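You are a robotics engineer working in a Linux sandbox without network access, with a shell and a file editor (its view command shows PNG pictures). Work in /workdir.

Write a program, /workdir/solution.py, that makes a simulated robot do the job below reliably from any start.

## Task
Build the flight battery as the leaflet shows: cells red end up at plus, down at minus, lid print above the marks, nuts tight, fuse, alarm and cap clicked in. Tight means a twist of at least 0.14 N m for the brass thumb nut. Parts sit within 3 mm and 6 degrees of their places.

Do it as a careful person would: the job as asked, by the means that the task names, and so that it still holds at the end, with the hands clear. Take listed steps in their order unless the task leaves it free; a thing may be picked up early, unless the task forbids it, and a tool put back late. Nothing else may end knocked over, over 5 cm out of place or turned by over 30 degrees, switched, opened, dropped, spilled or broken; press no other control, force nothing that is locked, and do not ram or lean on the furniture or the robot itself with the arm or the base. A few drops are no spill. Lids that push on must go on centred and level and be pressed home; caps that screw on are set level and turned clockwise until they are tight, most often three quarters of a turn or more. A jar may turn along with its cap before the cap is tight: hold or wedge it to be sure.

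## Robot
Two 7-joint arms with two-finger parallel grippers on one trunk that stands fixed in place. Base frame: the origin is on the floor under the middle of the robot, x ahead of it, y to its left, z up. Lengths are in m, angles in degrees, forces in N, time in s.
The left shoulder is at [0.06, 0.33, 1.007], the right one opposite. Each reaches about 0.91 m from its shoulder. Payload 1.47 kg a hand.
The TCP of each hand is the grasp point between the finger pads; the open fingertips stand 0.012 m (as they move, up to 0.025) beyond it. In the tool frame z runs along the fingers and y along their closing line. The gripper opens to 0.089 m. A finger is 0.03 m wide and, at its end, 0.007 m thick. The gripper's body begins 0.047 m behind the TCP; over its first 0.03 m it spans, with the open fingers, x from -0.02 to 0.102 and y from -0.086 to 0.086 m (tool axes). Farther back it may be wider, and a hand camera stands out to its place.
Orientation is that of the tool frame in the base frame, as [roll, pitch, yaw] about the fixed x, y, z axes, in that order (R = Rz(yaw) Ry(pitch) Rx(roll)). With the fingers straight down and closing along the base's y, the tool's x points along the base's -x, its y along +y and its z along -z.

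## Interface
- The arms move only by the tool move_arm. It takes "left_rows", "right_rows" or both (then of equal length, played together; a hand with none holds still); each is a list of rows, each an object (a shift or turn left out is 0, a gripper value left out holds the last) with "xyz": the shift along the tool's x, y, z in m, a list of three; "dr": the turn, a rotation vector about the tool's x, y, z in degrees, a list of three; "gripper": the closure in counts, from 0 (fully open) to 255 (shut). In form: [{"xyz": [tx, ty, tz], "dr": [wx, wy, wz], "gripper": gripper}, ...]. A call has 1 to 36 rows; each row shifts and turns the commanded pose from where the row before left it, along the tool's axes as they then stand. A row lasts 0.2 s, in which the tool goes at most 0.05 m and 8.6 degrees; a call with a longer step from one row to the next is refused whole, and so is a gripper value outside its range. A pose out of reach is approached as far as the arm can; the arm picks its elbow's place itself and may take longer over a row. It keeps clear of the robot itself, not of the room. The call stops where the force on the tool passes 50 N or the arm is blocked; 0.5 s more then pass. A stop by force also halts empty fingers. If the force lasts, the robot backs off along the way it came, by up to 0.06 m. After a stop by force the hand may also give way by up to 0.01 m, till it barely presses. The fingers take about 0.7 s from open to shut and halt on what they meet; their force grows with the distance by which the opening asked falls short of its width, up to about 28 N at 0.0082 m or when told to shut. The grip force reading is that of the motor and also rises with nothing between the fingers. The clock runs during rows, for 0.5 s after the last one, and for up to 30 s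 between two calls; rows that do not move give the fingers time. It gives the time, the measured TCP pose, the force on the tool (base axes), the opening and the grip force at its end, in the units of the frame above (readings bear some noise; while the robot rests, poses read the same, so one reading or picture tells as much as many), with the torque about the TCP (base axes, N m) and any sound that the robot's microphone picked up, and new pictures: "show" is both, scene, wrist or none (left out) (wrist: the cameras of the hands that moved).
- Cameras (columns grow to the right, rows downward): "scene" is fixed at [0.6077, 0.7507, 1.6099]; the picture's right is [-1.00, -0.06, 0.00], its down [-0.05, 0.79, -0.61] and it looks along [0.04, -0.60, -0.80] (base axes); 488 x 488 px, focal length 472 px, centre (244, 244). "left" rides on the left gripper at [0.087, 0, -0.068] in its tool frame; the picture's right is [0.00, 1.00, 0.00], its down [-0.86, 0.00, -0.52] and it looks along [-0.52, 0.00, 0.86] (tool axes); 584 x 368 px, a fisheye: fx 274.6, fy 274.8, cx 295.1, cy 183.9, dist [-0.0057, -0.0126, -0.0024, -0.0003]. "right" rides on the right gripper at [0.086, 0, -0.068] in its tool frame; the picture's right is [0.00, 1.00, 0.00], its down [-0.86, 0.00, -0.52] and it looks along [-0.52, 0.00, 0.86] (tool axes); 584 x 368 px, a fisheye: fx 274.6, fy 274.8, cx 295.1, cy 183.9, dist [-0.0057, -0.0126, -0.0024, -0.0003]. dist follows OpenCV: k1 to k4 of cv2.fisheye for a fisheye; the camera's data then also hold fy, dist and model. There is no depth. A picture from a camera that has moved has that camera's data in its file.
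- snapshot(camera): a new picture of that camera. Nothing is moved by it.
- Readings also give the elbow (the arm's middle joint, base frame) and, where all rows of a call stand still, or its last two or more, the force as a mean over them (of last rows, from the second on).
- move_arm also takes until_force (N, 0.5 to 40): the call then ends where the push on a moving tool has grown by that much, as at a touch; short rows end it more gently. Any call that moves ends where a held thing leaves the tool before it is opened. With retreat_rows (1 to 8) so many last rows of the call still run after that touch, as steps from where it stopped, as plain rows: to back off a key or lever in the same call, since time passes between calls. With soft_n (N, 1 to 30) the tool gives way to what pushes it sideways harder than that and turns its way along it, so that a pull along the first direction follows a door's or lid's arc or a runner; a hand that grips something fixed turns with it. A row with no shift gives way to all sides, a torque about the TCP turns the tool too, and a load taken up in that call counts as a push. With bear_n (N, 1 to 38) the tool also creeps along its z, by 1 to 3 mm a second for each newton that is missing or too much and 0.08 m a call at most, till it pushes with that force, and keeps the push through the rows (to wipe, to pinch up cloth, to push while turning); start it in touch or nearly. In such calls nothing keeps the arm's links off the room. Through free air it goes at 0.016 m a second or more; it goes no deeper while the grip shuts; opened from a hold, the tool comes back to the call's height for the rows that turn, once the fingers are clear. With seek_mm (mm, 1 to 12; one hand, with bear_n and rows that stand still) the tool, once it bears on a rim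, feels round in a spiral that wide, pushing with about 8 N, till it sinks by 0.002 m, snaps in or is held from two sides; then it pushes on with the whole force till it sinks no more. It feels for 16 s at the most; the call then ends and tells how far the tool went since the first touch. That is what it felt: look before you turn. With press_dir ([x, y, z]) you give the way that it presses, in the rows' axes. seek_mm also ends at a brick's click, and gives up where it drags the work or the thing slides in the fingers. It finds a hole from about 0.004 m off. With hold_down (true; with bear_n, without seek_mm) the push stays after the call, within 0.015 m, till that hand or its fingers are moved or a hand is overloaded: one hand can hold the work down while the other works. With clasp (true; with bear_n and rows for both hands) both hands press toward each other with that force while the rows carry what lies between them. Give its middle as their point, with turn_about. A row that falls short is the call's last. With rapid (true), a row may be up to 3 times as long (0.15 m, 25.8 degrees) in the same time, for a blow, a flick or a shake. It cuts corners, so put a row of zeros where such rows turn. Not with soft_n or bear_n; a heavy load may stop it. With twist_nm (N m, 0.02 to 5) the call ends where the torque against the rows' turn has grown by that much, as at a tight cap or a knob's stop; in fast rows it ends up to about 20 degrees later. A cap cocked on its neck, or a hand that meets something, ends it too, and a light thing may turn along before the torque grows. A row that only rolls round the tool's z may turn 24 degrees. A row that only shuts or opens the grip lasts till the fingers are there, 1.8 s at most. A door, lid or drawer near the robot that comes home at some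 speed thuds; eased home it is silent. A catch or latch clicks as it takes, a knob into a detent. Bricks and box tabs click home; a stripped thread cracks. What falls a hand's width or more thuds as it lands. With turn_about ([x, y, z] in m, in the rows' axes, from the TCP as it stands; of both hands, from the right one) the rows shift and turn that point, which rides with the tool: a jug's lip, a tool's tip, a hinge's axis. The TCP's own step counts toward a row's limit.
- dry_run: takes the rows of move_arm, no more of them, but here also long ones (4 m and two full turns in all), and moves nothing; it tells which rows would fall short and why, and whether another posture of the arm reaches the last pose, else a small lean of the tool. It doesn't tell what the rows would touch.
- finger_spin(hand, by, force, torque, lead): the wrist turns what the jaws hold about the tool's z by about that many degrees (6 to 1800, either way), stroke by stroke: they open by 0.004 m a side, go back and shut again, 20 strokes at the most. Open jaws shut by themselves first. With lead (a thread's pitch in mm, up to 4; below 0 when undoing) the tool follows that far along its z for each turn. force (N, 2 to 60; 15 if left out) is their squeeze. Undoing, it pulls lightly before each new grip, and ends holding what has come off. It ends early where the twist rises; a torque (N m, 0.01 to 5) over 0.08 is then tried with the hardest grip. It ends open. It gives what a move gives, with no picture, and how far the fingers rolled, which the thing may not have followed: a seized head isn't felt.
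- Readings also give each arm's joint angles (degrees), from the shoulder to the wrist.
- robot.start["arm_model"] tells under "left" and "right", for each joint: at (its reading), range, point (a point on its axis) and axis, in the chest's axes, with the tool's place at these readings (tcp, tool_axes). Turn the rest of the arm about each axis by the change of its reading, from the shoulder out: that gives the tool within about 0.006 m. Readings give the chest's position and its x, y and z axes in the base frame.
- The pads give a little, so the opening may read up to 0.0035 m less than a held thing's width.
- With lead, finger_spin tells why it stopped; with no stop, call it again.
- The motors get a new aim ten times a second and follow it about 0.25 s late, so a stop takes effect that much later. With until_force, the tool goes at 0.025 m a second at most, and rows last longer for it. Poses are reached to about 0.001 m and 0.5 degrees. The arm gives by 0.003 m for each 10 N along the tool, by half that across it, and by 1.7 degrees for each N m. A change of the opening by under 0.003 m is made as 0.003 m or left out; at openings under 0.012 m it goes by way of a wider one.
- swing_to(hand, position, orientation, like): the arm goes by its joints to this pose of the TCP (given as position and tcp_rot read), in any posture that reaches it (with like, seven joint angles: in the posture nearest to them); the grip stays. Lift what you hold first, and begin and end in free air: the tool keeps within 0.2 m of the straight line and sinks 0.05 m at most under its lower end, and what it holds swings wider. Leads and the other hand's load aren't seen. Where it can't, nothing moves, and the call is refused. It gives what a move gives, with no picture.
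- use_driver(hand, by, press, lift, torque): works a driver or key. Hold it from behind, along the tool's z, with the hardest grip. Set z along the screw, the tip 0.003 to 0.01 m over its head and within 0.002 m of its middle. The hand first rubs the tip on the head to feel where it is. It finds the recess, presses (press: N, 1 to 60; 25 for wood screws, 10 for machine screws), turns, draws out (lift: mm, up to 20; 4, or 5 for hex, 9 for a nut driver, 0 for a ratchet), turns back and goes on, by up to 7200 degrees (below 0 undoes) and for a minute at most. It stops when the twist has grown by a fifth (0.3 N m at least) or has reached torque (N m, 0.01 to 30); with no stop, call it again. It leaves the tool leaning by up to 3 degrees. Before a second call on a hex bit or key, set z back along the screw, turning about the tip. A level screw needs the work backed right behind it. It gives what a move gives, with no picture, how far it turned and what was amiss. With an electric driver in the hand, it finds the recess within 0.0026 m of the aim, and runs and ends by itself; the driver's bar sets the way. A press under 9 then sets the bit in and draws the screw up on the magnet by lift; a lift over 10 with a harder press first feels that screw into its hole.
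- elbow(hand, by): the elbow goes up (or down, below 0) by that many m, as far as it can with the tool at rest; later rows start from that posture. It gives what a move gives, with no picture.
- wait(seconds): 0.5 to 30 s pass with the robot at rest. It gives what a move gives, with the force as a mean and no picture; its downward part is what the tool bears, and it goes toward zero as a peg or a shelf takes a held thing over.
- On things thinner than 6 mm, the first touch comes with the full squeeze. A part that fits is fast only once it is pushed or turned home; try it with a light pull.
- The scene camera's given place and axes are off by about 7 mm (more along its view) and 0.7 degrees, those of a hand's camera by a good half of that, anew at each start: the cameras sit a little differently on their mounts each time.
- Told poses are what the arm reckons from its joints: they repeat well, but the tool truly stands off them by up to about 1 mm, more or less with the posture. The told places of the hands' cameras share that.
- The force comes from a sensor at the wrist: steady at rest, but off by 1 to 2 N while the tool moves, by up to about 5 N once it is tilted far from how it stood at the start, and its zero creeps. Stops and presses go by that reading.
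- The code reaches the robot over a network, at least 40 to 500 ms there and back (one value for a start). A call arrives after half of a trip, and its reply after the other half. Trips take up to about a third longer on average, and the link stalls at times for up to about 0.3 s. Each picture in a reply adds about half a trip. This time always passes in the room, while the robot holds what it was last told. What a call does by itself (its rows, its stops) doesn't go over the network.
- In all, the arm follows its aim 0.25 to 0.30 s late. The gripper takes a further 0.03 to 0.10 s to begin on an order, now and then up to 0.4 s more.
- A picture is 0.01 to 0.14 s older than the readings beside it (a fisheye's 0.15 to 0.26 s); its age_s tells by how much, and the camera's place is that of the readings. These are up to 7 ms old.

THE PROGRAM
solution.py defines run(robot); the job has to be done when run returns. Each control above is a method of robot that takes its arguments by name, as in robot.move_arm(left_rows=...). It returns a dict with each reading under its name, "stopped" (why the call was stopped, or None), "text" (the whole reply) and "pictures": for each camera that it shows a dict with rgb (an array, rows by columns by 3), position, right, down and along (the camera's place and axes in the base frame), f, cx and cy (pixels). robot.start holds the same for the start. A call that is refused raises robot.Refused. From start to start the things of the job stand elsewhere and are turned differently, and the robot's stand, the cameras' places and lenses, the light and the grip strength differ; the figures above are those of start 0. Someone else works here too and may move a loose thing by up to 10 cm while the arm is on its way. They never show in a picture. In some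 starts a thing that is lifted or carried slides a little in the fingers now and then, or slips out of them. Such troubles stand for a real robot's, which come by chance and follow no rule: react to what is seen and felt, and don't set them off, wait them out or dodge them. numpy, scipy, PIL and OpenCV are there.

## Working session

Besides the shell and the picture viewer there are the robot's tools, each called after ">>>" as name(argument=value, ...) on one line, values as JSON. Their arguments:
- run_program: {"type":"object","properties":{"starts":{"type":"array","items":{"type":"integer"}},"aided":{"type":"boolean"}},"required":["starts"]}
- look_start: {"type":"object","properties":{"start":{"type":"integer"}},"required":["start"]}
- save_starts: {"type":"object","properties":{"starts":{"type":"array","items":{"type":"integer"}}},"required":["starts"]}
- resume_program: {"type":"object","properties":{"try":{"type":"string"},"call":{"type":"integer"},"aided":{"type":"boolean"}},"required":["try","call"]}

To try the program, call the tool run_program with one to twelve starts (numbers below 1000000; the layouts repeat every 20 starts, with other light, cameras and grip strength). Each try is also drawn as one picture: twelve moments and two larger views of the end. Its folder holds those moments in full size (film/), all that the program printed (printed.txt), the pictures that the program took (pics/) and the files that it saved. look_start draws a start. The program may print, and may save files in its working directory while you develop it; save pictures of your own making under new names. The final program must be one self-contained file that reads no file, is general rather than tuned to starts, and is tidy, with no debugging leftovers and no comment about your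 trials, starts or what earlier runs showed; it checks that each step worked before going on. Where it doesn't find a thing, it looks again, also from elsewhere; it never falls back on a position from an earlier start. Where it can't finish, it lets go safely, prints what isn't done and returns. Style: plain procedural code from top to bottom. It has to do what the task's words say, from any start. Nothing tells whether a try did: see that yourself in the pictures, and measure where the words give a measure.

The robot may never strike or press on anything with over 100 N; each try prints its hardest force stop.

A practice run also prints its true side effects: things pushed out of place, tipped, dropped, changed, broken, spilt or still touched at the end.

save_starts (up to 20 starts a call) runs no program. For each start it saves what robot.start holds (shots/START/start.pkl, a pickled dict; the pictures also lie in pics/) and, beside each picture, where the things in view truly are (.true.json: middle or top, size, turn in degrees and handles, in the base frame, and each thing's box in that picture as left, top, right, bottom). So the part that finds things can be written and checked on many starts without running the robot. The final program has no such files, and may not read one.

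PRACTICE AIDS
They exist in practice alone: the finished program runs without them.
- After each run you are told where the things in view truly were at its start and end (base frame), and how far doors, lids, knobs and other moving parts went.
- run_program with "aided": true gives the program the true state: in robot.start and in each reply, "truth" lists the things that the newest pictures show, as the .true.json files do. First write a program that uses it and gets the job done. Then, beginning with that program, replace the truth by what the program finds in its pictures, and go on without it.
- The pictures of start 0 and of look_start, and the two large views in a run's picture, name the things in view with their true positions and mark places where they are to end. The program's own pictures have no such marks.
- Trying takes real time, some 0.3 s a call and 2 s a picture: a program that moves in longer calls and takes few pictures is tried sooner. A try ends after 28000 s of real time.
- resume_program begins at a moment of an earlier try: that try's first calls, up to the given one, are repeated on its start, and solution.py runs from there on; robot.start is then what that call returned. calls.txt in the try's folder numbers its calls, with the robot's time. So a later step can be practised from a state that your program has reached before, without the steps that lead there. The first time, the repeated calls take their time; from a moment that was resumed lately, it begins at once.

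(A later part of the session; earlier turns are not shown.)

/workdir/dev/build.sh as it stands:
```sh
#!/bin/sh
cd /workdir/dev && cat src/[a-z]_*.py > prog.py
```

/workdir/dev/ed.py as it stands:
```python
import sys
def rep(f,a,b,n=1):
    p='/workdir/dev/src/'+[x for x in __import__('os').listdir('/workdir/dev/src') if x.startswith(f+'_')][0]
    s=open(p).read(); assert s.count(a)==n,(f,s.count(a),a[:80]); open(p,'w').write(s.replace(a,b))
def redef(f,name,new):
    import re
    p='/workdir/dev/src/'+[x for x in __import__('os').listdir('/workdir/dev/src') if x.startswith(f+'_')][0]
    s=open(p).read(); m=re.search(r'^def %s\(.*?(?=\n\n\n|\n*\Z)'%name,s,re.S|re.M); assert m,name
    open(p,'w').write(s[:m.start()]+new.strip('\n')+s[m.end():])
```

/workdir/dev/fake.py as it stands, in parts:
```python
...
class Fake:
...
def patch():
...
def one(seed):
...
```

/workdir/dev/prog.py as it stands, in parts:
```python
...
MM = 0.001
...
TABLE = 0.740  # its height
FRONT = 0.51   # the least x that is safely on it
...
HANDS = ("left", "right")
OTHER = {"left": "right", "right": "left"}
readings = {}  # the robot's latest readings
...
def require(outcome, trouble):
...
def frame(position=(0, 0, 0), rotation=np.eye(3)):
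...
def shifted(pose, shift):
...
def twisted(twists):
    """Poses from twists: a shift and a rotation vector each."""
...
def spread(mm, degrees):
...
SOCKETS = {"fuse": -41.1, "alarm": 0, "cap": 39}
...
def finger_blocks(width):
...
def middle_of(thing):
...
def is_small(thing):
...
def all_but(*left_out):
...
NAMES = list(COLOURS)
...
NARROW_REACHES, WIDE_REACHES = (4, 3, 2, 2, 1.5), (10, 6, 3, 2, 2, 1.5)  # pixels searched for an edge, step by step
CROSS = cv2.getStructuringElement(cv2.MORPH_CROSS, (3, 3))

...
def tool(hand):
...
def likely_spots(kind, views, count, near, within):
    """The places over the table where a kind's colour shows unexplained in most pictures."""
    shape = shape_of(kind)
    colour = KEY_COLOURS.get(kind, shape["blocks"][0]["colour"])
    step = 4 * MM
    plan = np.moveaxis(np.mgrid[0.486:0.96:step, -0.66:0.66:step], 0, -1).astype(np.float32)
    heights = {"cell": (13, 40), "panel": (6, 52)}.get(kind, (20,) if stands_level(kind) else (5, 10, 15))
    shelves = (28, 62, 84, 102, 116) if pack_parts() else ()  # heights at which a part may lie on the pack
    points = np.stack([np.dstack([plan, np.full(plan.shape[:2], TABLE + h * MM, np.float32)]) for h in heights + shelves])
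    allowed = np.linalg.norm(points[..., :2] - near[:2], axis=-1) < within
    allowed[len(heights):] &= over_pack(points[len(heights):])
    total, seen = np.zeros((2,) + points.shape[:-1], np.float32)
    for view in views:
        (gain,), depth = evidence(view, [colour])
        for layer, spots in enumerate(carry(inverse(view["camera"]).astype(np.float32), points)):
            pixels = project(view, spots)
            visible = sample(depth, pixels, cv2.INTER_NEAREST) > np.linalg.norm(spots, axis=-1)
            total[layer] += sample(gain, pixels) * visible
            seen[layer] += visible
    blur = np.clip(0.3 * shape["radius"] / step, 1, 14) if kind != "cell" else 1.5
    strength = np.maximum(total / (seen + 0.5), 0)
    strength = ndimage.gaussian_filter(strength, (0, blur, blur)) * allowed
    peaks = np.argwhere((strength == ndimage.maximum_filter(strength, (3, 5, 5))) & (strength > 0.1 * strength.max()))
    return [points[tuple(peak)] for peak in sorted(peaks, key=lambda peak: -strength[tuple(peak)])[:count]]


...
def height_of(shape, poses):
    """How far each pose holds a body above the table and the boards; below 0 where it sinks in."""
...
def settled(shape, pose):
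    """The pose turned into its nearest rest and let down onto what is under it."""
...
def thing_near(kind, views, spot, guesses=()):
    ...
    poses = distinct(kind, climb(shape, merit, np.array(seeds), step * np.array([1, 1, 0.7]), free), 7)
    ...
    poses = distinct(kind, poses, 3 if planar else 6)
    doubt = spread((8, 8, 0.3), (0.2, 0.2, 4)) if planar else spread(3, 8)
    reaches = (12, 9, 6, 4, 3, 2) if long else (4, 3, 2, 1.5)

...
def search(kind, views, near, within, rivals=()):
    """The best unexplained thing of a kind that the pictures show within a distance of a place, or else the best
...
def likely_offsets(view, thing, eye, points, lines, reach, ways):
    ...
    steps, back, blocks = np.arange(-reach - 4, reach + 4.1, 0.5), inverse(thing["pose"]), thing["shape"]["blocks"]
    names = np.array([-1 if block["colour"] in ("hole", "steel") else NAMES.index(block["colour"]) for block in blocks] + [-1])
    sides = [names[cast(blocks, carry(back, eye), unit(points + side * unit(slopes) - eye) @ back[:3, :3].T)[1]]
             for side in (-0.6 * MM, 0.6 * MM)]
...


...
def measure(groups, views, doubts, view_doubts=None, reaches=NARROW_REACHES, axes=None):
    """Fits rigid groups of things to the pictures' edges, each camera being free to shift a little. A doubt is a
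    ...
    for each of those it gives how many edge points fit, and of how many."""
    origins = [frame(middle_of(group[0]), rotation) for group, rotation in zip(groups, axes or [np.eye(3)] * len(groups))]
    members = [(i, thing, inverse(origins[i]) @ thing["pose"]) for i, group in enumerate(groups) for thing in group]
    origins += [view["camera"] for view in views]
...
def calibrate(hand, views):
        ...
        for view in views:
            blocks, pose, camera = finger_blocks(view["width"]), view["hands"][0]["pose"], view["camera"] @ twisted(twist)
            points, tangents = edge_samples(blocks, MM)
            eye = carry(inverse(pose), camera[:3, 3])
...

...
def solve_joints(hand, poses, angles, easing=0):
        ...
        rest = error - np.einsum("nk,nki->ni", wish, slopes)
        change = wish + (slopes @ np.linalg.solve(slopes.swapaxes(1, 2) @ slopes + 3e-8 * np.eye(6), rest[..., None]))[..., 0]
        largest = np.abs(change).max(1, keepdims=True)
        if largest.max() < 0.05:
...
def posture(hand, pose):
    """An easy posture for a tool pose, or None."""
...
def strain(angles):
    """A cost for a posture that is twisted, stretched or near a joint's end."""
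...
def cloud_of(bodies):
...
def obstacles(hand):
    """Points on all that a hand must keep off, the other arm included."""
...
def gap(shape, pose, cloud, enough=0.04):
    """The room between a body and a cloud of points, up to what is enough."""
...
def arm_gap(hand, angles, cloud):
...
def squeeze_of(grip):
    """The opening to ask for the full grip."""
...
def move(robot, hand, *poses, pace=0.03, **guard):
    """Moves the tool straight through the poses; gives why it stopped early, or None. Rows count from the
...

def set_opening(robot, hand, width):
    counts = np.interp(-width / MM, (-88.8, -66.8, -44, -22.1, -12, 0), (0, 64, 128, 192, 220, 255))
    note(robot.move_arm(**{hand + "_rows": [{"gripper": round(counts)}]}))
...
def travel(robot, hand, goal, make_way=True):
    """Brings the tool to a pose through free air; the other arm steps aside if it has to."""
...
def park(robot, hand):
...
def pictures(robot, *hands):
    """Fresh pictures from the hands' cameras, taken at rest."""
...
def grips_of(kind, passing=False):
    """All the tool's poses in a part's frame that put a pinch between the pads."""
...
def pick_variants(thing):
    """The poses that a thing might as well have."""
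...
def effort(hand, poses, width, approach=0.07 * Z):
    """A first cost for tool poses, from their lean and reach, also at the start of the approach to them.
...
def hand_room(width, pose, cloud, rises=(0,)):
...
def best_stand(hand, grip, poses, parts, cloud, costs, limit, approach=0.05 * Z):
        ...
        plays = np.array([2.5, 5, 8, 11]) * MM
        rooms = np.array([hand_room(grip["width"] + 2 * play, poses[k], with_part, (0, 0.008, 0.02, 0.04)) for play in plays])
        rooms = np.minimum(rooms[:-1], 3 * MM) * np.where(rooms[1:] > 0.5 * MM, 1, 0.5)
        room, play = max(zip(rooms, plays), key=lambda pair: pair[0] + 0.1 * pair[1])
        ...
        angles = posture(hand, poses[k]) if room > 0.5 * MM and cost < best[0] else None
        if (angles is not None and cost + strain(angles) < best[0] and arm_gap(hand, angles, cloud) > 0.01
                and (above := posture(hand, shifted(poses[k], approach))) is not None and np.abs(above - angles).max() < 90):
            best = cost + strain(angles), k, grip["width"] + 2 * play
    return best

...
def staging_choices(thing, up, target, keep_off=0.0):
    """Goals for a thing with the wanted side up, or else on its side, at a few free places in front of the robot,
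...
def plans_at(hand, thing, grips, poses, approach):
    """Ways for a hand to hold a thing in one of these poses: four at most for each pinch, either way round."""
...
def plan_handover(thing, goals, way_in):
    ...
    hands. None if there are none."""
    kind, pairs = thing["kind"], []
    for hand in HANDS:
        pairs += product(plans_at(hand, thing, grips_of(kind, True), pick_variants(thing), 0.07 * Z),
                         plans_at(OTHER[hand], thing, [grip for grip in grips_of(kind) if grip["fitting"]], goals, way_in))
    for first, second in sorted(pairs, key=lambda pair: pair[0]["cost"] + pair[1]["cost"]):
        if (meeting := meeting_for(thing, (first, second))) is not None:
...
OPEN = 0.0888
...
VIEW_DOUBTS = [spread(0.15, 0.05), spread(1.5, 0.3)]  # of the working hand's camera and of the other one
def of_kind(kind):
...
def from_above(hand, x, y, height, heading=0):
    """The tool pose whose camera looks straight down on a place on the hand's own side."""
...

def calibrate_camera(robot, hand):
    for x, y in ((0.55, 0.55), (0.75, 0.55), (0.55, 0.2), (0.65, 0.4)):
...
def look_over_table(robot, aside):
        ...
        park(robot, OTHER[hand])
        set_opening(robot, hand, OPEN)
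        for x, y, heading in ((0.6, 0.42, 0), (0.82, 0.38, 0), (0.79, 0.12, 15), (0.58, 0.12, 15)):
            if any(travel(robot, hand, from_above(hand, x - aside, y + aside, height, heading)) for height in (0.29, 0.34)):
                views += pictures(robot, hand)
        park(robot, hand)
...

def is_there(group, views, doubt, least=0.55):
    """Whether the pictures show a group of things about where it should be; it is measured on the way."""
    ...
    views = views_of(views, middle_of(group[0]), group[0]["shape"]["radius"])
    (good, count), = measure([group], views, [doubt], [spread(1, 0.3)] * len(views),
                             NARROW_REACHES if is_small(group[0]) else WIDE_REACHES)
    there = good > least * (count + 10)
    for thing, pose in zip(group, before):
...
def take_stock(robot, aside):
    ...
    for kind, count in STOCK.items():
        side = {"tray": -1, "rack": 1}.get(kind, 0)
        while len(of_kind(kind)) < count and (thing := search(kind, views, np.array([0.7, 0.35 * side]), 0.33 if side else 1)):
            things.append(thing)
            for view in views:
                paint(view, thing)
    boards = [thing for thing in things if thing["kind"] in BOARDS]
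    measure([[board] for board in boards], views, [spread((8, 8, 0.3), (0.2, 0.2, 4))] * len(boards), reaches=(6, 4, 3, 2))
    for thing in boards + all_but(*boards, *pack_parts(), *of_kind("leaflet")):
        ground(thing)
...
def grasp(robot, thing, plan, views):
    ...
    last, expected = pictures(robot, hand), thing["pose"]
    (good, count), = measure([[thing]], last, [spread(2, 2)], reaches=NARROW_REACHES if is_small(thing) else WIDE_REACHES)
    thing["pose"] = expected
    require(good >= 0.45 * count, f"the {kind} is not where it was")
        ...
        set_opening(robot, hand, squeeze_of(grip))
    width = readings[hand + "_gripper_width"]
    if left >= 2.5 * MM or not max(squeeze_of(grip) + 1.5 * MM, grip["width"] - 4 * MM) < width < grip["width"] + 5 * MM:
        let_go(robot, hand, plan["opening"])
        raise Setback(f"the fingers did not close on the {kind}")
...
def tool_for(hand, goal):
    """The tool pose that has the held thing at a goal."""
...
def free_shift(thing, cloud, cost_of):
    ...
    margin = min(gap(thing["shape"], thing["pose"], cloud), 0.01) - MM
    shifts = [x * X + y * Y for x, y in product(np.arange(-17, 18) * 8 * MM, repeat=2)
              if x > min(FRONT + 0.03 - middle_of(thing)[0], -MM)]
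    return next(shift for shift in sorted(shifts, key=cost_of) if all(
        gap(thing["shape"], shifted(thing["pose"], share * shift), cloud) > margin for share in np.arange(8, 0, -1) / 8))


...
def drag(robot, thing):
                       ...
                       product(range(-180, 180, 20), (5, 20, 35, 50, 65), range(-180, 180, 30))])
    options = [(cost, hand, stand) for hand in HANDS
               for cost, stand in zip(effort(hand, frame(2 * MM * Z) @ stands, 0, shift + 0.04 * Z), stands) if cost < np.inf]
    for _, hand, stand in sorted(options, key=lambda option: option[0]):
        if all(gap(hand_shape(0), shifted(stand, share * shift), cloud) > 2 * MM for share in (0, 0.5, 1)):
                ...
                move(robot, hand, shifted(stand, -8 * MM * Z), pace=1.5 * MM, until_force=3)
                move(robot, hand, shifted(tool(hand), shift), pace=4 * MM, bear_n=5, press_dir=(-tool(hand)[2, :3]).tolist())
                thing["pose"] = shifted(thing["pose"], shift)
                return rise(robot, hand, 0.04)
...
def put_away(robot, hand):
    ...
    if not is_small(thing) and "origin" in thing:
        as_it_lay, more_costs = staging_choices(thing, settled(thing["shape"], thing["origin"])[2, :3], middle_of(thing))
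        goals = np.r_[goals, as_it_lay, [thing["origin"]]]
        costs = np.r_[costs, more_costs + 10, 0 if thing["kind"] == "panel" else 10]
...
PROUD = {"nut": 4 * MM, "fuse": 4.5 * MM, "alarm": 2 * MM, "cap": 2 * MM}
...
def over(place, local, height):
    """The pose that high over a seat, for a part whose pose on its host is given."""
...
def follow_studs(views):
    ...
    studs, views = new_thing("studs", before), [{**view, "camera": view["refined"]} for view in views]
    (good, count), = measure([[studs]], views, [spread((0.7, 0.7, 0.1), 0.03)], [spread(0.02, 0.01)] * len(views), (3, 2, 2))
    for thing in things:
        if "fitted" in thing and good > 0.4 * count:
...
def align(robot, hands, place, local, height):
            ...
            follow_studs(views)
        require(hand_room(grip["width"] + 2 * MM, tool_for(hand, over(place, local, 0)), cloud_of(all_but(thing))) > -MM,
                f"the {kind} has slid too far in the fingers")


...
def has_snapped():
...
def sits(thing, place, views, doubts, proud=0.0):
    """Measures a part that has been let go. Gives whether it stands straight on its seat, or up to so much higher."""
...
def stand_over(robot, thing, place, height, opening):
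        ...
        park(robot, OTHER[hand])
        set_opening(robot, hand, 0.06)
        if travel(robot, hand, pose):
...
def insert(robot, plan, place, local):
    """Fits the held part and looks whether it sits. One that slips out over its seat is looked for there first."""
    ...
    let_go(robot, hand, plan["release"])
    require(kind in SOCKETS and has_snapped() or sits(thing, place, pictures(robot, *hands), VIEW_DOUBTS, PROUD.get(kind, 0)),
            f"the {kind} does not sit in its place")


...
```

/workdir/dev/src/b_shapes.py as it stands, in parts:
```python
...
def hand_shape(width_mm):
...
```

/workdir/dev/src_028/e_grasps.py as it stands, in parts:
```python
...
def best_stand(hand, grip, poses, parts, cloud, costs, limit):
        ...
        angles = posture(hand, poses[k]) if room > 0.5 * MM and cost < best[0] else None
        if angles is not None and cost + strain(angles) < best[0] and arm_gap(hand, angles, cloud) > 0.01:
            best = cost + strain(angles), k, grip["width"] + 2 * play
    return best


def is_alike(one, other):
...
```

```bash
cd /workdir/dev; cat > /tmp/e1.py <<'EOF'
from ed import *
rep('c', '''    points = np.stack([np.dstack([plan, np.full(plan.shape[:2], TABLE + h * MM, np.float32)]) for h in heights + shelves])
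''', '''    points = np.stack([np.insert(plan, 2, TABLE + height * MM, axis=2) for height in heights + shelves])
''')
rep('c', '''    names = np.array([-1 if block["colour"] in ("hole", "steel") else NAMES.index(block["colour"]) for block in blocks] + [-1])
''', '''    names = np.array([-1 if b["colour"] in ("hole", "steel") else NAMES.index(b["colour"]) for b in blocks] + [-1])
''')
rep('c', '''    origins = [frame(middle_of(group[0]), rotation) for group, rotation in zip(groups, axes or [np.eye(3)] * len(groups))]
''', '''    axes = axes or [np.eye(3)] * len(groups)
    origins = [frame(middle_of(group[0]), rotation) for group, rotation in zip(groups, axes)]
''')
rep('c', '''            blocks, pose, camera = finger_blocks(view["width"]), view["hands"][0]["pose"], view["camera"] @ twisted(twist)
''', '''            blocks, pose = finger_blocks(view["width"]), view["hands"][0]["pose"]
            camera = view["camera"] @ twisted(twist)
''')
rep('d', '''        change = wish + (slopes @ np.linalg.solve(slopes.swapaxes(1, 2) @ slopes + 3e-8 * np.eye(6), rest[..., None]))[..., 0]
''', '''        damped = slopes.swapaxes(1, 2) @ slopes + 3e-8 * np.eye(6)
        change = wish + (slopes @ np.linalg.solve(damped, rest[..., None]))[..., 0]
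''')
rep('e', '''        rooms = np.array([hand_room(grip["width"] + 2 * play, poses[k], with_part, (0, 0.008, 0.02, 0.04)) for play in plays])
''', '''        rooms = np.array([hand_room(opening, poses[k], with_part, (0, 0.008, 0.02, 0.04))
                          for opening in grip["width"] + 2 * plays])
''')
rep('e', '''        if (angles is not None and cost + strain(angles) < best[0] and arm_gap(hand, angles, cloud) > 0.01
                and (above := posture(hand, shifted(poses[k], approach))) is not None and np.abs(above - angles).max() < 90):
            best = cost + strain(angles), k, grip["width"] + 2 * play
''', '''        if angles is not None and cost + strain(angles) < best[0] and arm_gap(hand, angles, cloud) > 0.01:
            above = posture(hand, shifted(poses[k], approach))
            if above is not None and np.abs(above - angles).max() < 90:
                best = cost + strain(angles), k, grip["width"] + 2 * play
''')
rep('e', '''    kind, pairs = thing["kind"], []
    for hand in HANDS:
        pairs += product(plans_at(hand, thing, grips_of(kind, True), pick_variants(thing), 0.07 * Z),
                         plans_at(OTHER[hand], thing, [grip for grip in grips_of(kind) if grip["fitting"]], goals, way_in))
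''', '''    fitting, pairs = [grip for grip in grips_of(thing["kind"]) if grip["fitting"]], []
    for hand in HANDS:
        pairs += product(plans_at(hand, thing, grips_of(thing["kind"], True), pick_variants(thing), 0.07 * Z),
                         plans_at(OTHER[hand], thing, fitting, goals, way_in))
''')
rep('f', '''            if any(travel(robot, hand, from_above(hand, x - aside, y + aside, height, heading)) for height in (0.29, 0.34)):
''', '''            poses = [from_above(hand, x - aside, y + aside, height, heading) for height in (0.29, 0.34)]
            if any(travel(robot, hand, pose) for pose in poses):
''')
rep('f', '''        side = {"tray": -1, "rack": 1}.get(kind, 0)
        while len(of_kind(kind)) < count and (thing := search(kind, views, np.array([0.7, 0.35 * side]), 0.33 if side else 1)):
''', '''        side = {"tray": -1, "rack": 1}.get(kind, 0)
        near, within = np.array([0.7, 0.35 * side]), 0.33 if side else 1
        while len(of_kind(kind)) < count and (thing := search(kind, views, near, within)):
''')
rep('f', '''    measure([[board] for board in boards], views, [spread((8, 8, 0.3), (0.2, 0.2, 4))] * len(boards), reaches=(6, 4, 3, 2))
''', '''    measure([[board] for board in boards], views, [LEVEL_DOUBT] * len(boards), reaches=(6, 4, 3, 2))
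''')
rep('c', '''    doubt = spread((8, 8, 0.3), (0.2, 0.2, 4)) if planar else spread(3, 8)
''', '''    doubt = LEVEL_DOUBT if planar else spread(3, 8)
''')
rep('c', '''CROSS = cv2''', '''LEVEL_DOUBT = spread((8, 8, 0.3), (0.2, 0.2, 4))  # of a thing that stands level, as first found
CROSS = cv2''')
rep('f', '''    (good, count), = measure([[thing]], last, [spread(2, 2)], reaches=NARROW_REACHES if is_small(thing) else WIDE_REACHES)
''', '''    (good, count), = measure([[thing]], last, [spread(2, 2)], reaches=reaches_for(thing))
''')
rep('f', '''    (good, count), = measure([group], views, [doubt], [spread(1, 0.3)] * len(views),
                             NARROW_REACHES if is_small(group[0]) else WIDE_REACHES)
''', '''    (good, count), = measure([group], views, [doubt], [spread(1, 0.3)] * len(views), reaches_for(group[0]))
''')
rep('f', '''def is_there(group''', '''def reaches_for(thing):
    return NARROW_REACHES if is_small(thing) else WIDE_REACHES


def is_there(group''')
rep('f', '''    width = readings[hand + "_gripper_width"]
    if left >= 2.5 * MM or not max(squeeze_of(grip) + 1.5 * MM, grip["width"] - 4 * MM) < width < grip["width"] + 5 * MM:
''', '''    least = max(squeeze_of(grip) + 1.5 * MM, grip["width"] - 4 * MM)
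    if left >= 2.5 * MM or not least < readings[hand + "_gripper_width"] < grip["width"] + 5 * MM:
''')
rep('f', '''    shifts = [x * X + y * Y for x, y in product(np.arange(-17, 18) * 8 * MM, repeat=2)
              if x > min(FRONT + 0.03 - middle_of(thing)[0], -MM)]
    return next(shift for shift in sorted(shifts, key=cost_of) if all(
        gap(thing["shape"], shifted(thing["pose"], share * shift), cloud) > margin for share in np.arange(8, 0, -1) / 8))
''', '''    shifts = [x * X + y * Y for x, y in product(np.arange(-17, 18) * 8 * MM, repeat=2)
              if x > min(FRONT + 0.03 - middle_of(thing)[0], -MM)]
    return next(shift for shift in sorted(shifts, key=cost_of) if all(
        gap(thing["shape"], shifted(thing["pose"], shift * k / 8), cloud) > margin for k in range(8, 0, -1)))
''')
rep('f', '''    options = [(cost, hand, stand) for hand in HANDS
               for cost, stand in zip(effort(hand, frame(2 * MM * Z) @ stands, 0, shift + 0.04 * Z), stands) if cost < np.inf]
''', '''    costs = {hand: effort(hand, frame(2 * MM * Z) @ stands, 0, shift + 0.04 * Z) for hand in HANDS}
    options = [(cost, hand, stand) for hand in HANDS for cost, stand in zip(costs[hand], stands) if cost < np.inf]
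''')
rep('f', '''                move(robot, hand, shifted(tool(hand), shift), pace=4 * MM, bear_n=5, press_dir=(-tool(hand)[2, :3]).tolist())
''', '''                down = (-tool(hand)[2, :3]).tolist()
                move(robot, hand, shifted(tool(hand), shift), pace=4 * MM, bear_n=5, press_dir=down)
''')
rep('f', '''        as_it_lay, more_costs = staging_choices(thing, settled(thing["shape"], thing["origin"])[2, :3], middle_of(thing))
''', '''        was_up = settled(thing["shape"], thing["origin"])[2, :3]
        as_it_lay, more_costs = staging_choices(thing, was_up, middle_of(thing))
''')
rep('g', '''    (good, count), = measure([[studs]], views, [spread((0.7, 0.7, 0.1), 0.03)], [spread(0.02, 0.01)] * len(views), (3, 2, 2))
''', '''    doubt, view_doubt = spread((0.7, 0.7, 0.1), 0.03), spread(0.02, 0.01)
    (good, count), = measure([[studs]], views, [doubt], [view_doubt] * len(views), (3, 2, 2))
''')
rep('g', '''        require(hand_room(grip["width"] + 2 * MM, tool_for(hand, over(place, local, 0)), cloud_of(all_but(thing))) > -MM,
                f"the {kind} has slid too far in the fingers")
''', '''        room = hand_room(grip["width"] + 2 * MM, tool_for(hand, over(place, local, 0)), cloud_of(all_but(thing)))
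        require(room > -MM, f"the {kind} has slid too far in the fingers")
''')
rep('g', '''    require(kind in SOCKETS and has_snapped() or sits(thing, place, pictures(robot, *hands), VIEW_DOUBTS, PROUD.get(kind, 0)),
            f"the {kind} does not sit in its place")
''', '''    if not (kind in SOCKETS and has_snapped()):
        require(sits(thing, place, pictures(robot, *hands), VIEW_DOUBTS, PROUD.get(kind, 0)),
                f"the {kind} does not sit in its place")
''')
EOF
PYTHONPATH=. python3 /tmp/e1.py; ./build.sh; awk 'length>120{print FILENAME": "FNR": "length}' src/*.py
python3 - <<'EOF'
import ast,collections
src=open('/workdir/dev/prog.py').read(); t=ast.parse(src)
loads=collections.Counter(n.id for n in ast.walk(t) if isinstance(n,ast.Name) and isinstance(n.ctx,ast.Load))
for n in t.body:
    if isinstance(n,ast.FunctionDef):
        if not loads[n.name]: print('unused def',n.name)
        st={x.id for x in ast.walk(n) if isinstance(x,ast.Name) and isinstance(x.ctx,ast.Store)}|{a.arg for a in n.args.args}
        ld={x.id for x in ast.walk(n) if isinstance(x,ast.Name) and isinstance(x.ctx,ast.Load)}
        if st-ld-{'_'}: print(n.name,'unused',st-ld-{'_'})
    elif isinstance(n,ast.Assign):
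        for x in ast.walk(n.targets[0]):
            if isinstance(x,ast.Name) and not loads[x.id]: print('unused',x.id)
EOF
time python3 fake.py "range(51,52)" 2>&1 | tail -8; cat full.sh; ./full.sh; cat ../solution.py
```

```text
unused def run
51 189s 0.63,0.03,99 startx2 lid nutx4 fuse {'hand:close_views:nut': 15, 'hand:take_viewpoint:nut': 3}
#!/bin/bash
cd /workdir/dev; ./build.sh
cat > /workdir/solution.py <<EOT
import sys; sys.path.insert(0,'/workdir/dev')
import dbg
def run(robot): dbg.run(robot)
EOT
import sys; sys.path.insert(0,'/workdir/dev')
import dbg
def run(robot): dbg.run(robot)
real	3m10.354s
user	3m8.722s
sys	0m0.177s
```

```bash
cd /workdir/dev; cat fake.py
```

```text
# kinematics-only harness: real planning code, perfect vision, synthetic layouts (seed>=20) or the cached ones (<20)
import os; os.environ['OMP_NUM_THREADS']=os.environ['OPENBLAS_NUM_THREADS']='1'
import sys,pickle,time,traceback,collections,numpy as np,cv2
cv2.setNumThreads(1)
import prog as P, dbg
from prog import *
S0={k:v for k,v in pickle.load(open('/workdir/shots/0/start.pkl','rb')).items() if k!='pictures'}
def cached(n): return [new_thing(k,p) for k,p in pickle.load(open('cache/things%d.pkl'%n,'rb'))]
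def yawed(spot,yaw): return frame(spot,turn(Z,yaw))@frame(-np.array(spot))
def free(t):
    c=carry(t['pose'],t['shape']['corners']); m=middle_of(t)
    return c[:,0].min()>0.484 and c[:,0].max()<(0.9 if is_small(t) else 1.0) and m[0]<0.9 and np.abs(c[:,1]).max()<0.62 and gap(t['shape'],t['pose'],(lambda q:q[q[:,2]>c[:,2].min()+0.002])(cloud_of(things)))>0.003
def flat_on(t):
    c=carry(t['pose'],t['shape']['corners'])
    for b in things:
        if b['kind'] in BOARDS:
            e=(np.abs(carry(inverse(b['pose']),c)[:,:2])-b['shape']['blocks'][0]['half'][:2]).max(1)
            if e.min()<0.002 and e.max()>0 and (t['kind']=='base' or e.mean()>-0.01) or t['kind']=='base' and e.min()<0.004: return False
    return True
def layout(seed):
    rng=np.random.default_rng(seed); things.clear(); c=rng.uniform(-0.17,0.2)
    if seed<20: things[:]=cached(seed); [ground(t) for t in things]; return
    R,L=cached(rng.integers(20)),cached(rng.integers(20))
    for src,kind,y in((R,'tray',0.55*c-0.28),(L,'rack',0.5*c+0.28)):
        b=[t for t in src if t['kind']==kind][0]
        new=frame((rng.uniform(0.655,0.745),y+rng.uniform(-0.035,0.035),TABLE),turn(Z,-90+rng.uniform(-16,16)))
        for t in src: t['pose']=new@inverse(b['pose'])@t['pose'] if t is not b else t['pose']
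        b['pose']=new; things.append(b)
    things.append(new_thing('leaflet',frame((rng.uniform(0.9,0.97),c,TABLE),turn(Z,rng.uniform(-10,10)))@frame(rotation=turn(Y,30))))
    rack=of_kind('rack')[0]; loose=[]
    for t in L:
        loc=carry(inverse(rack['pose']),middle_of(t))*1000
        held=t['kind']=='cell' and min(np.hypot(loc[0]-x,loc[1]-y) for x in(-60,0,60) for y in(-110,-45))<5
        if t['kind']=='panel' or held: things.append(t)
        elif t['kind']=='cell': loose.append(t)
    base=new_thing('base',frame((rng.uniform(0.6,0.71),0.6*c+0.02+rng.uniform(-0.03,0.03),TABLE),turn(Z,rng.uniform(0,360))))
    for t in [base]+[t for k in('lid','grid','fuse','alarm','cap','link','nut') for t in R if t['kind']==k]+loose:
        p0=t['pose']; m=middle_of(t)
        if t['kind']=='alarm' and m[1]>0.2: p0=shifted(p0,middle_of(things[0])-m); m=middle_of(things[0])
        for k in range(400):
            p=p0 if k==0 and rng.random()<0.5 else shifted(yawed(m,rng.uniform(0,360))@p0,np.r_[rng.uniform(-1,1,2)*((0.02 if t is base else 0.08)+0.0005*k),0])
            t['pose']=settled(t['shape'],p)
            if free(t) and flat_on(t): break
        else: raise Exception('no place')
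        things.append(t)
class Fake:
    class Refused(Exception): pass
    def __init__(s): s.start=dict(S0); s.r=dict(S0); s.hits=collections.Counter(); s.calls=0
    def put(s,h,a,pose=None):
        p=chain(h,a[None])[0][0] if pose is None else pose
        s.r[h+'_joint angles']=list(a); s.r[h+'_position']=list(p[:3,3]); s.r[h+'_tcp_rot']=list(Rotation.from_matrix(p[:3,:3]).as_euler('xyz',degrees=True))
    def check(s,h,A,poses,w):
        cloud=obstacles(h); who=[f.name for f in traceback.extract_stack() if f.filename.endswith('prog.py') and f.name not in('move','swing','travel','<genexpr>','set_opening','feel_way')][-1]
        if who in('drag','tilt_in','press_home'): return
        sh=hand_shape(round(w/MM))
        for a,p in zip(A,poses):
            for what,g,lim in(('hand',min(gap(sh,p,cloud,0.002),height_of(sh,p)),-2*MM),('arm',arm_gap(h,a,cloud),-0.015),
                ('held',gap(holding[h]['thing']['shape'],p@holding[h]['pose'],cloud,0.002) if h in holding and who not in('slide','pick') else 1,-2.5*MM)):
                if g<lim and not(what=='held' and STEP[0] in('grid','lid','nut') and who in('lower_in','insert','offer','align')): key='%s:%s:%s'%(what,who,STEP[0]); s.hits[key]=max(s.hits[key],round(-g*1000))
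    def reply(s,stopped=None): s.calls+=1; return {**s.r,'stopped':stopped}
    def wait(s,seconds): return s.reply()
    def move_arm(s,left_rows=None,right_rows=None,**kw):
        h='left' if left_rows else 'right'; rows=left_rows or right_rows; p=tool(h); a=joints(h)
        if 'gripper' in rows[0]:
            w=np.interp(rows[0]['gripper'],(0,64,128,192,220,255),(88.8,66.8,44,22.1,12,0))*MM
            if sys._getframe(2).f_code.co_name=='grasp' and w<shunned[-1]['grip']['width'] and shunned[-1]['grip']['width']<=OPEN+MM and abs(w-squeeze_of(shunned[-1]['grip']))<MM: w=shunned[-1]['grip']['width']
            s.r[h+'_gripper_width']=w; s.check(h,[a],[p],w); return s.reply()
        poses=[]
        for r in rows: p=p@twisted(np.r_[r['xyz'],np.radians(r['dr'])]); poses.append(p)
        A=[]; poses=poses[::-1][::2][::-1]
        for p in poses:
            (b,),(ok,)=solve_joints(h,p[None],a[None])
            if not ok and apart(chain(h,b[None])[0][0],p)>0.004: s.hits['short:%s:%s'%(sys._getframe(2).f_code.co_name,STEP[0])]+=1; s.put(h,b); return s.reply()
            a=b; A.append(a)
        s.check(h,A,poses,s.r[h+'_gripper_width']); s.put(h,a,poses[-1]); return s.reply()
    def swing_to(s,hand,position,orientation,like):
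        s.put(hand,np.array(like),frame(position,Rotation.from_euler('xyz',orientation,degrees=True).as_matrix())); return s.reply()
    def finger_spin(s,**kw): return s.reply('rose to the torque')
STEP=['']; EV=[]
def patch():
    P.pictures=lambda robot,*hands:[{'camera':tool(h)@CAMERA,'hand':h} for h in hands]
    P.measure=lambda groups,*a,**k:np.full((len(groups),2),100.)
    P.expect=P.follow_studs=lambda *a:None; P.is_there=P.calibrate=lambda *a:True
    P.thing_near=lambda kind,views,spot,g:{'pose':g[0],'match':1,'fit':1}
    P.take_stock=lambda robot,aside:P.look_over_table(robot,aside)
    P.read_marks=lambda base,views:[1,0,1,0,1,0]
    P.measure_held=lambda hand,views,others=(),doubts=():np.ones(2)
    def sits(thing,place,*a): thing['pose']=over(place,place['pose'],0); return True
    P.sits=sits; P.press=lambda *a:sounds.append('snap') or 0
    def lower(robot,hands,place,local): move(robot,hands[0],tool_for(hands[0],over(place,local,STATIONS[place['kind']][-1]*MM))); move(robot,hands[0],tool_for(hands[0],over(place,local,PROUD.get(place['kind'],0)))); sounds.append('snap')
    P.lower_in=lower
    sd=P.set_down
    def set_down(robot,hand,goal,release):
        t=holding[hand]['thing']; sd(robot,hand,goal,release); t['pose']=settled(t['shape'],t['pose'])
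    P.set_down=set_down
    def wrap(n,f):
        def g(*a,**k):
            if n=='advance': STEP[0]=a[1]['kind']
            elif n!='require': EV.append('%s:%s'%(n,STEP[0]))
            try: return f(*a,**k)
            except Setback as e:
                if not hasattr(e,'seen'): e.seen=1; EV.append('!'+str(e))
                raise
        setattr(P,n,g)
    for n in('advance','require','transfer','hand_over','drag','make_room'): wrap(n,getattr(P,n))
def one(seed):
    for d in(readings,aims,holding,homes,mounts): d.clear()
    readings.update(S0); layout(seed); r=Fake(); EV.clear(); STEP[0]='start'; t0=time.time(); mounts.update(left=np.eye(4),right=np.eye(4))
    try: P.run(r)
    except Exception: print(traceback.format_exc()[-500:])
    ev=collections.Counter(EV); b=of_kind('base')[0]['pose']
    print(seed,'%.0fs'%(time.time()-t0),'%.2f,%.2f,%d'%(*b[:2,3],np.degrees(np.arctan2(b[1,0],b[0,0]))%180),' '.join(k.replace('transfer:','')+('x%d'%n if n>1 else '') for k,n in ev.items() if k!='transfer:start' or n>1),dict(r.hits) or '',flush=True)
if __name__=='__main__':
    patch()
    for seed in eval(sys.argv[1]): one(seed)
```

```bash
cd /workdir/dev; cat > t53.py <<'EOF'
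from fake import *
import fake
patch()
oc=Fake.check
def check(s,h,A,poses,w):
    n=dict(s.hits); oc(s,h,A,poses,w)
    if dict(s.hits)!=n:
        sh=hand_shape(round(w/MM)); p=poses[0]
        print('HIT',h,dbg.fmt(p),w,[(t['kind'],round(gap(sh,p,cloud_of([t]))*1000)) for t in things if gap(sh,p,cloud_of([t]))<0.002],round(height_of(sh,p)*1000),flush=True)
Fake.check=check
tr=P.transfer
def transfer(robot,thing,views,plan):
    print('transfer',dbg.fmt(thing),dbg.fmt(plan),'->',dbg.fmt(plan['goal']),flush=True); tr(robot,thing,views,plan)
P.transfer=transfer
one(int(sys.argv[1]))
EOF
time python3 t53.py 51 2>&1 | cut -c1-220
```

```text
transfer link[598.   15.4 748. ] up[ 0. -0.  1.] yaw-123.3 plan(left c0.7 Y place lean 0 open 21/21) -> P[580. 210. 740.] z[0. 0. 1.] x[ 0.77  0.64 -0.  ]
transfer base[719.7 133.1 799.8] up[-0.  0.  1.] yaw-159.5 plan(left c1.3 Y place lean 0 open 58/58) -> P[625.  30. 740.] z[0. 0. 1.] x[ 0.17 -0.98  0.  ]
transfer lid[ 791.8 -182.8  758. ] up[-0. -0.  1.] yaw-80.8 plan(right c6.6 X place lean 17 open 29/29) -> P[ 730. -210.  748.] z[ 0. -0.  1.] x[-0. -1. -0.]
transfer nut[ 506.3 -168.2  747.5] up[ 0. -0. -1.] yaw122.5 plan(left c18.3 Y place lean 30 open 36/36) -> P[587.  212.6 760. ] z[-0.94 -0.34  0.  ] x[-0. -0. -1.]
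transfer nut[580. 210. 750.] up[-1.   -0.01  0.  ] yaw110.0 plan(left c6.9 Y place lean 60 open 36/36) -> P[550.8 181.3 741.3] z[-0.1  -0.18  0.98] x[0.49 0.85 0.21]
transfer nut[544.2 -58.3 747.5] up[-0. -0. -1.] yaw55.3 plan(left c18.8 Y place lean 30 open 36/36) -> P[587.  212.6 760. ] z[-0.94 -0.34  0.  ] x[-0. -0. -1.]
transfer nut[580. 210. 750.] up[-1.   -0.01  0.  ] yaw110.0 plan(right c6.9 Y place lean 60 open 36/25) -> P[549.7 -58.5 741.3] z[ 0.04 -0.2   0.98] x[-0.17  0.96  0.21]
HIT right P[547.5 -46.  812.2] z[ 0.15 -0.85 -0.5 ] x[ 0.09 -0.49  0.87] 0.0888 [('grid', -3), ('link', 0), ('panel', -12), ('lid', -15)] 53
HIT right P[547.5 -46.  842.2] z[ 0.15 -0.85 -0.5 ] x[ 0.09 -0.49  0.87] 0.0888 [('lid', -3)] 83
transfer fuse[ 594.  -307.5  752. ] up[-0.  1.  0.] yaw-80.8 plan(right c12.6 X place lean 0 open 39/39) -> P[555.5 -63.2 744. ] z[-0.87  0.5   0.  ] x[-0.5  -0.87  0.  ]
51 182s 0.63,0.03,99 startx2 lid nutx4 fuse {'hand:close_views:nut': 15, 'hand:take_viewpoint:nut': 3}
real	3m3.634s
user	3m3.287s
sys	0m0.083s
```

```bash
cd /workdir/dev; cat > /tmp/e1.py <<'EOF'
from ed import *
rep('f', '''def calibrate_camera(''', '''def open_freely(robot, hand, width):
    """Sets an empty hand's opening, farther off if there is no room for that where it is."""
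    if hand_room(width, tool(hand), obstacles(hand)) < 3 * MM:
        park(robot, hand)
    set_opening(robot, hand, width)


def calibrate_camera(''')
rep('f', 'set_opening(robot, hand, OPEN)', 'open_freely(robot, hand, OPEN)', 2)
rep('f', '''            set_opening(robot, hand, width)
            if travel(robot, hand, pose):''', '''            open_freely(robot, hand, width)
            if travel(robot, hand, pose):''')
rep('g', 'set_opening(robot, hand, 0.06)', 'open_freely(robot, hand, 0.06)')
EOF
PYTHONPATH=. python3 /tmp/e1.py; ./full.sh; grep -n "set_opening" prog.py; time python3 fake.py "[51]" 2>&1 | tail -3
```

```text
1108:def set_opening(robot, hand, width):
1585:    set_opening(robot, hand, width)
1593:                set_opening(robot, hand, width)
1814:    set_opening(robot, hand, plan["opening"])
1823:        set_opening(robot, hand, squeeze_of(grip))
1847:    set_opening(robot, hand, opening)
1999:                set_opening(robot, hand, 0)
2333:            set_opening(robot, hand, opening)
51 169s 0.63,0.03,99 startx2 lid nutx4 fuse 
real	2m50.237s
user	2m50.119s
sys	0m0.092s
```

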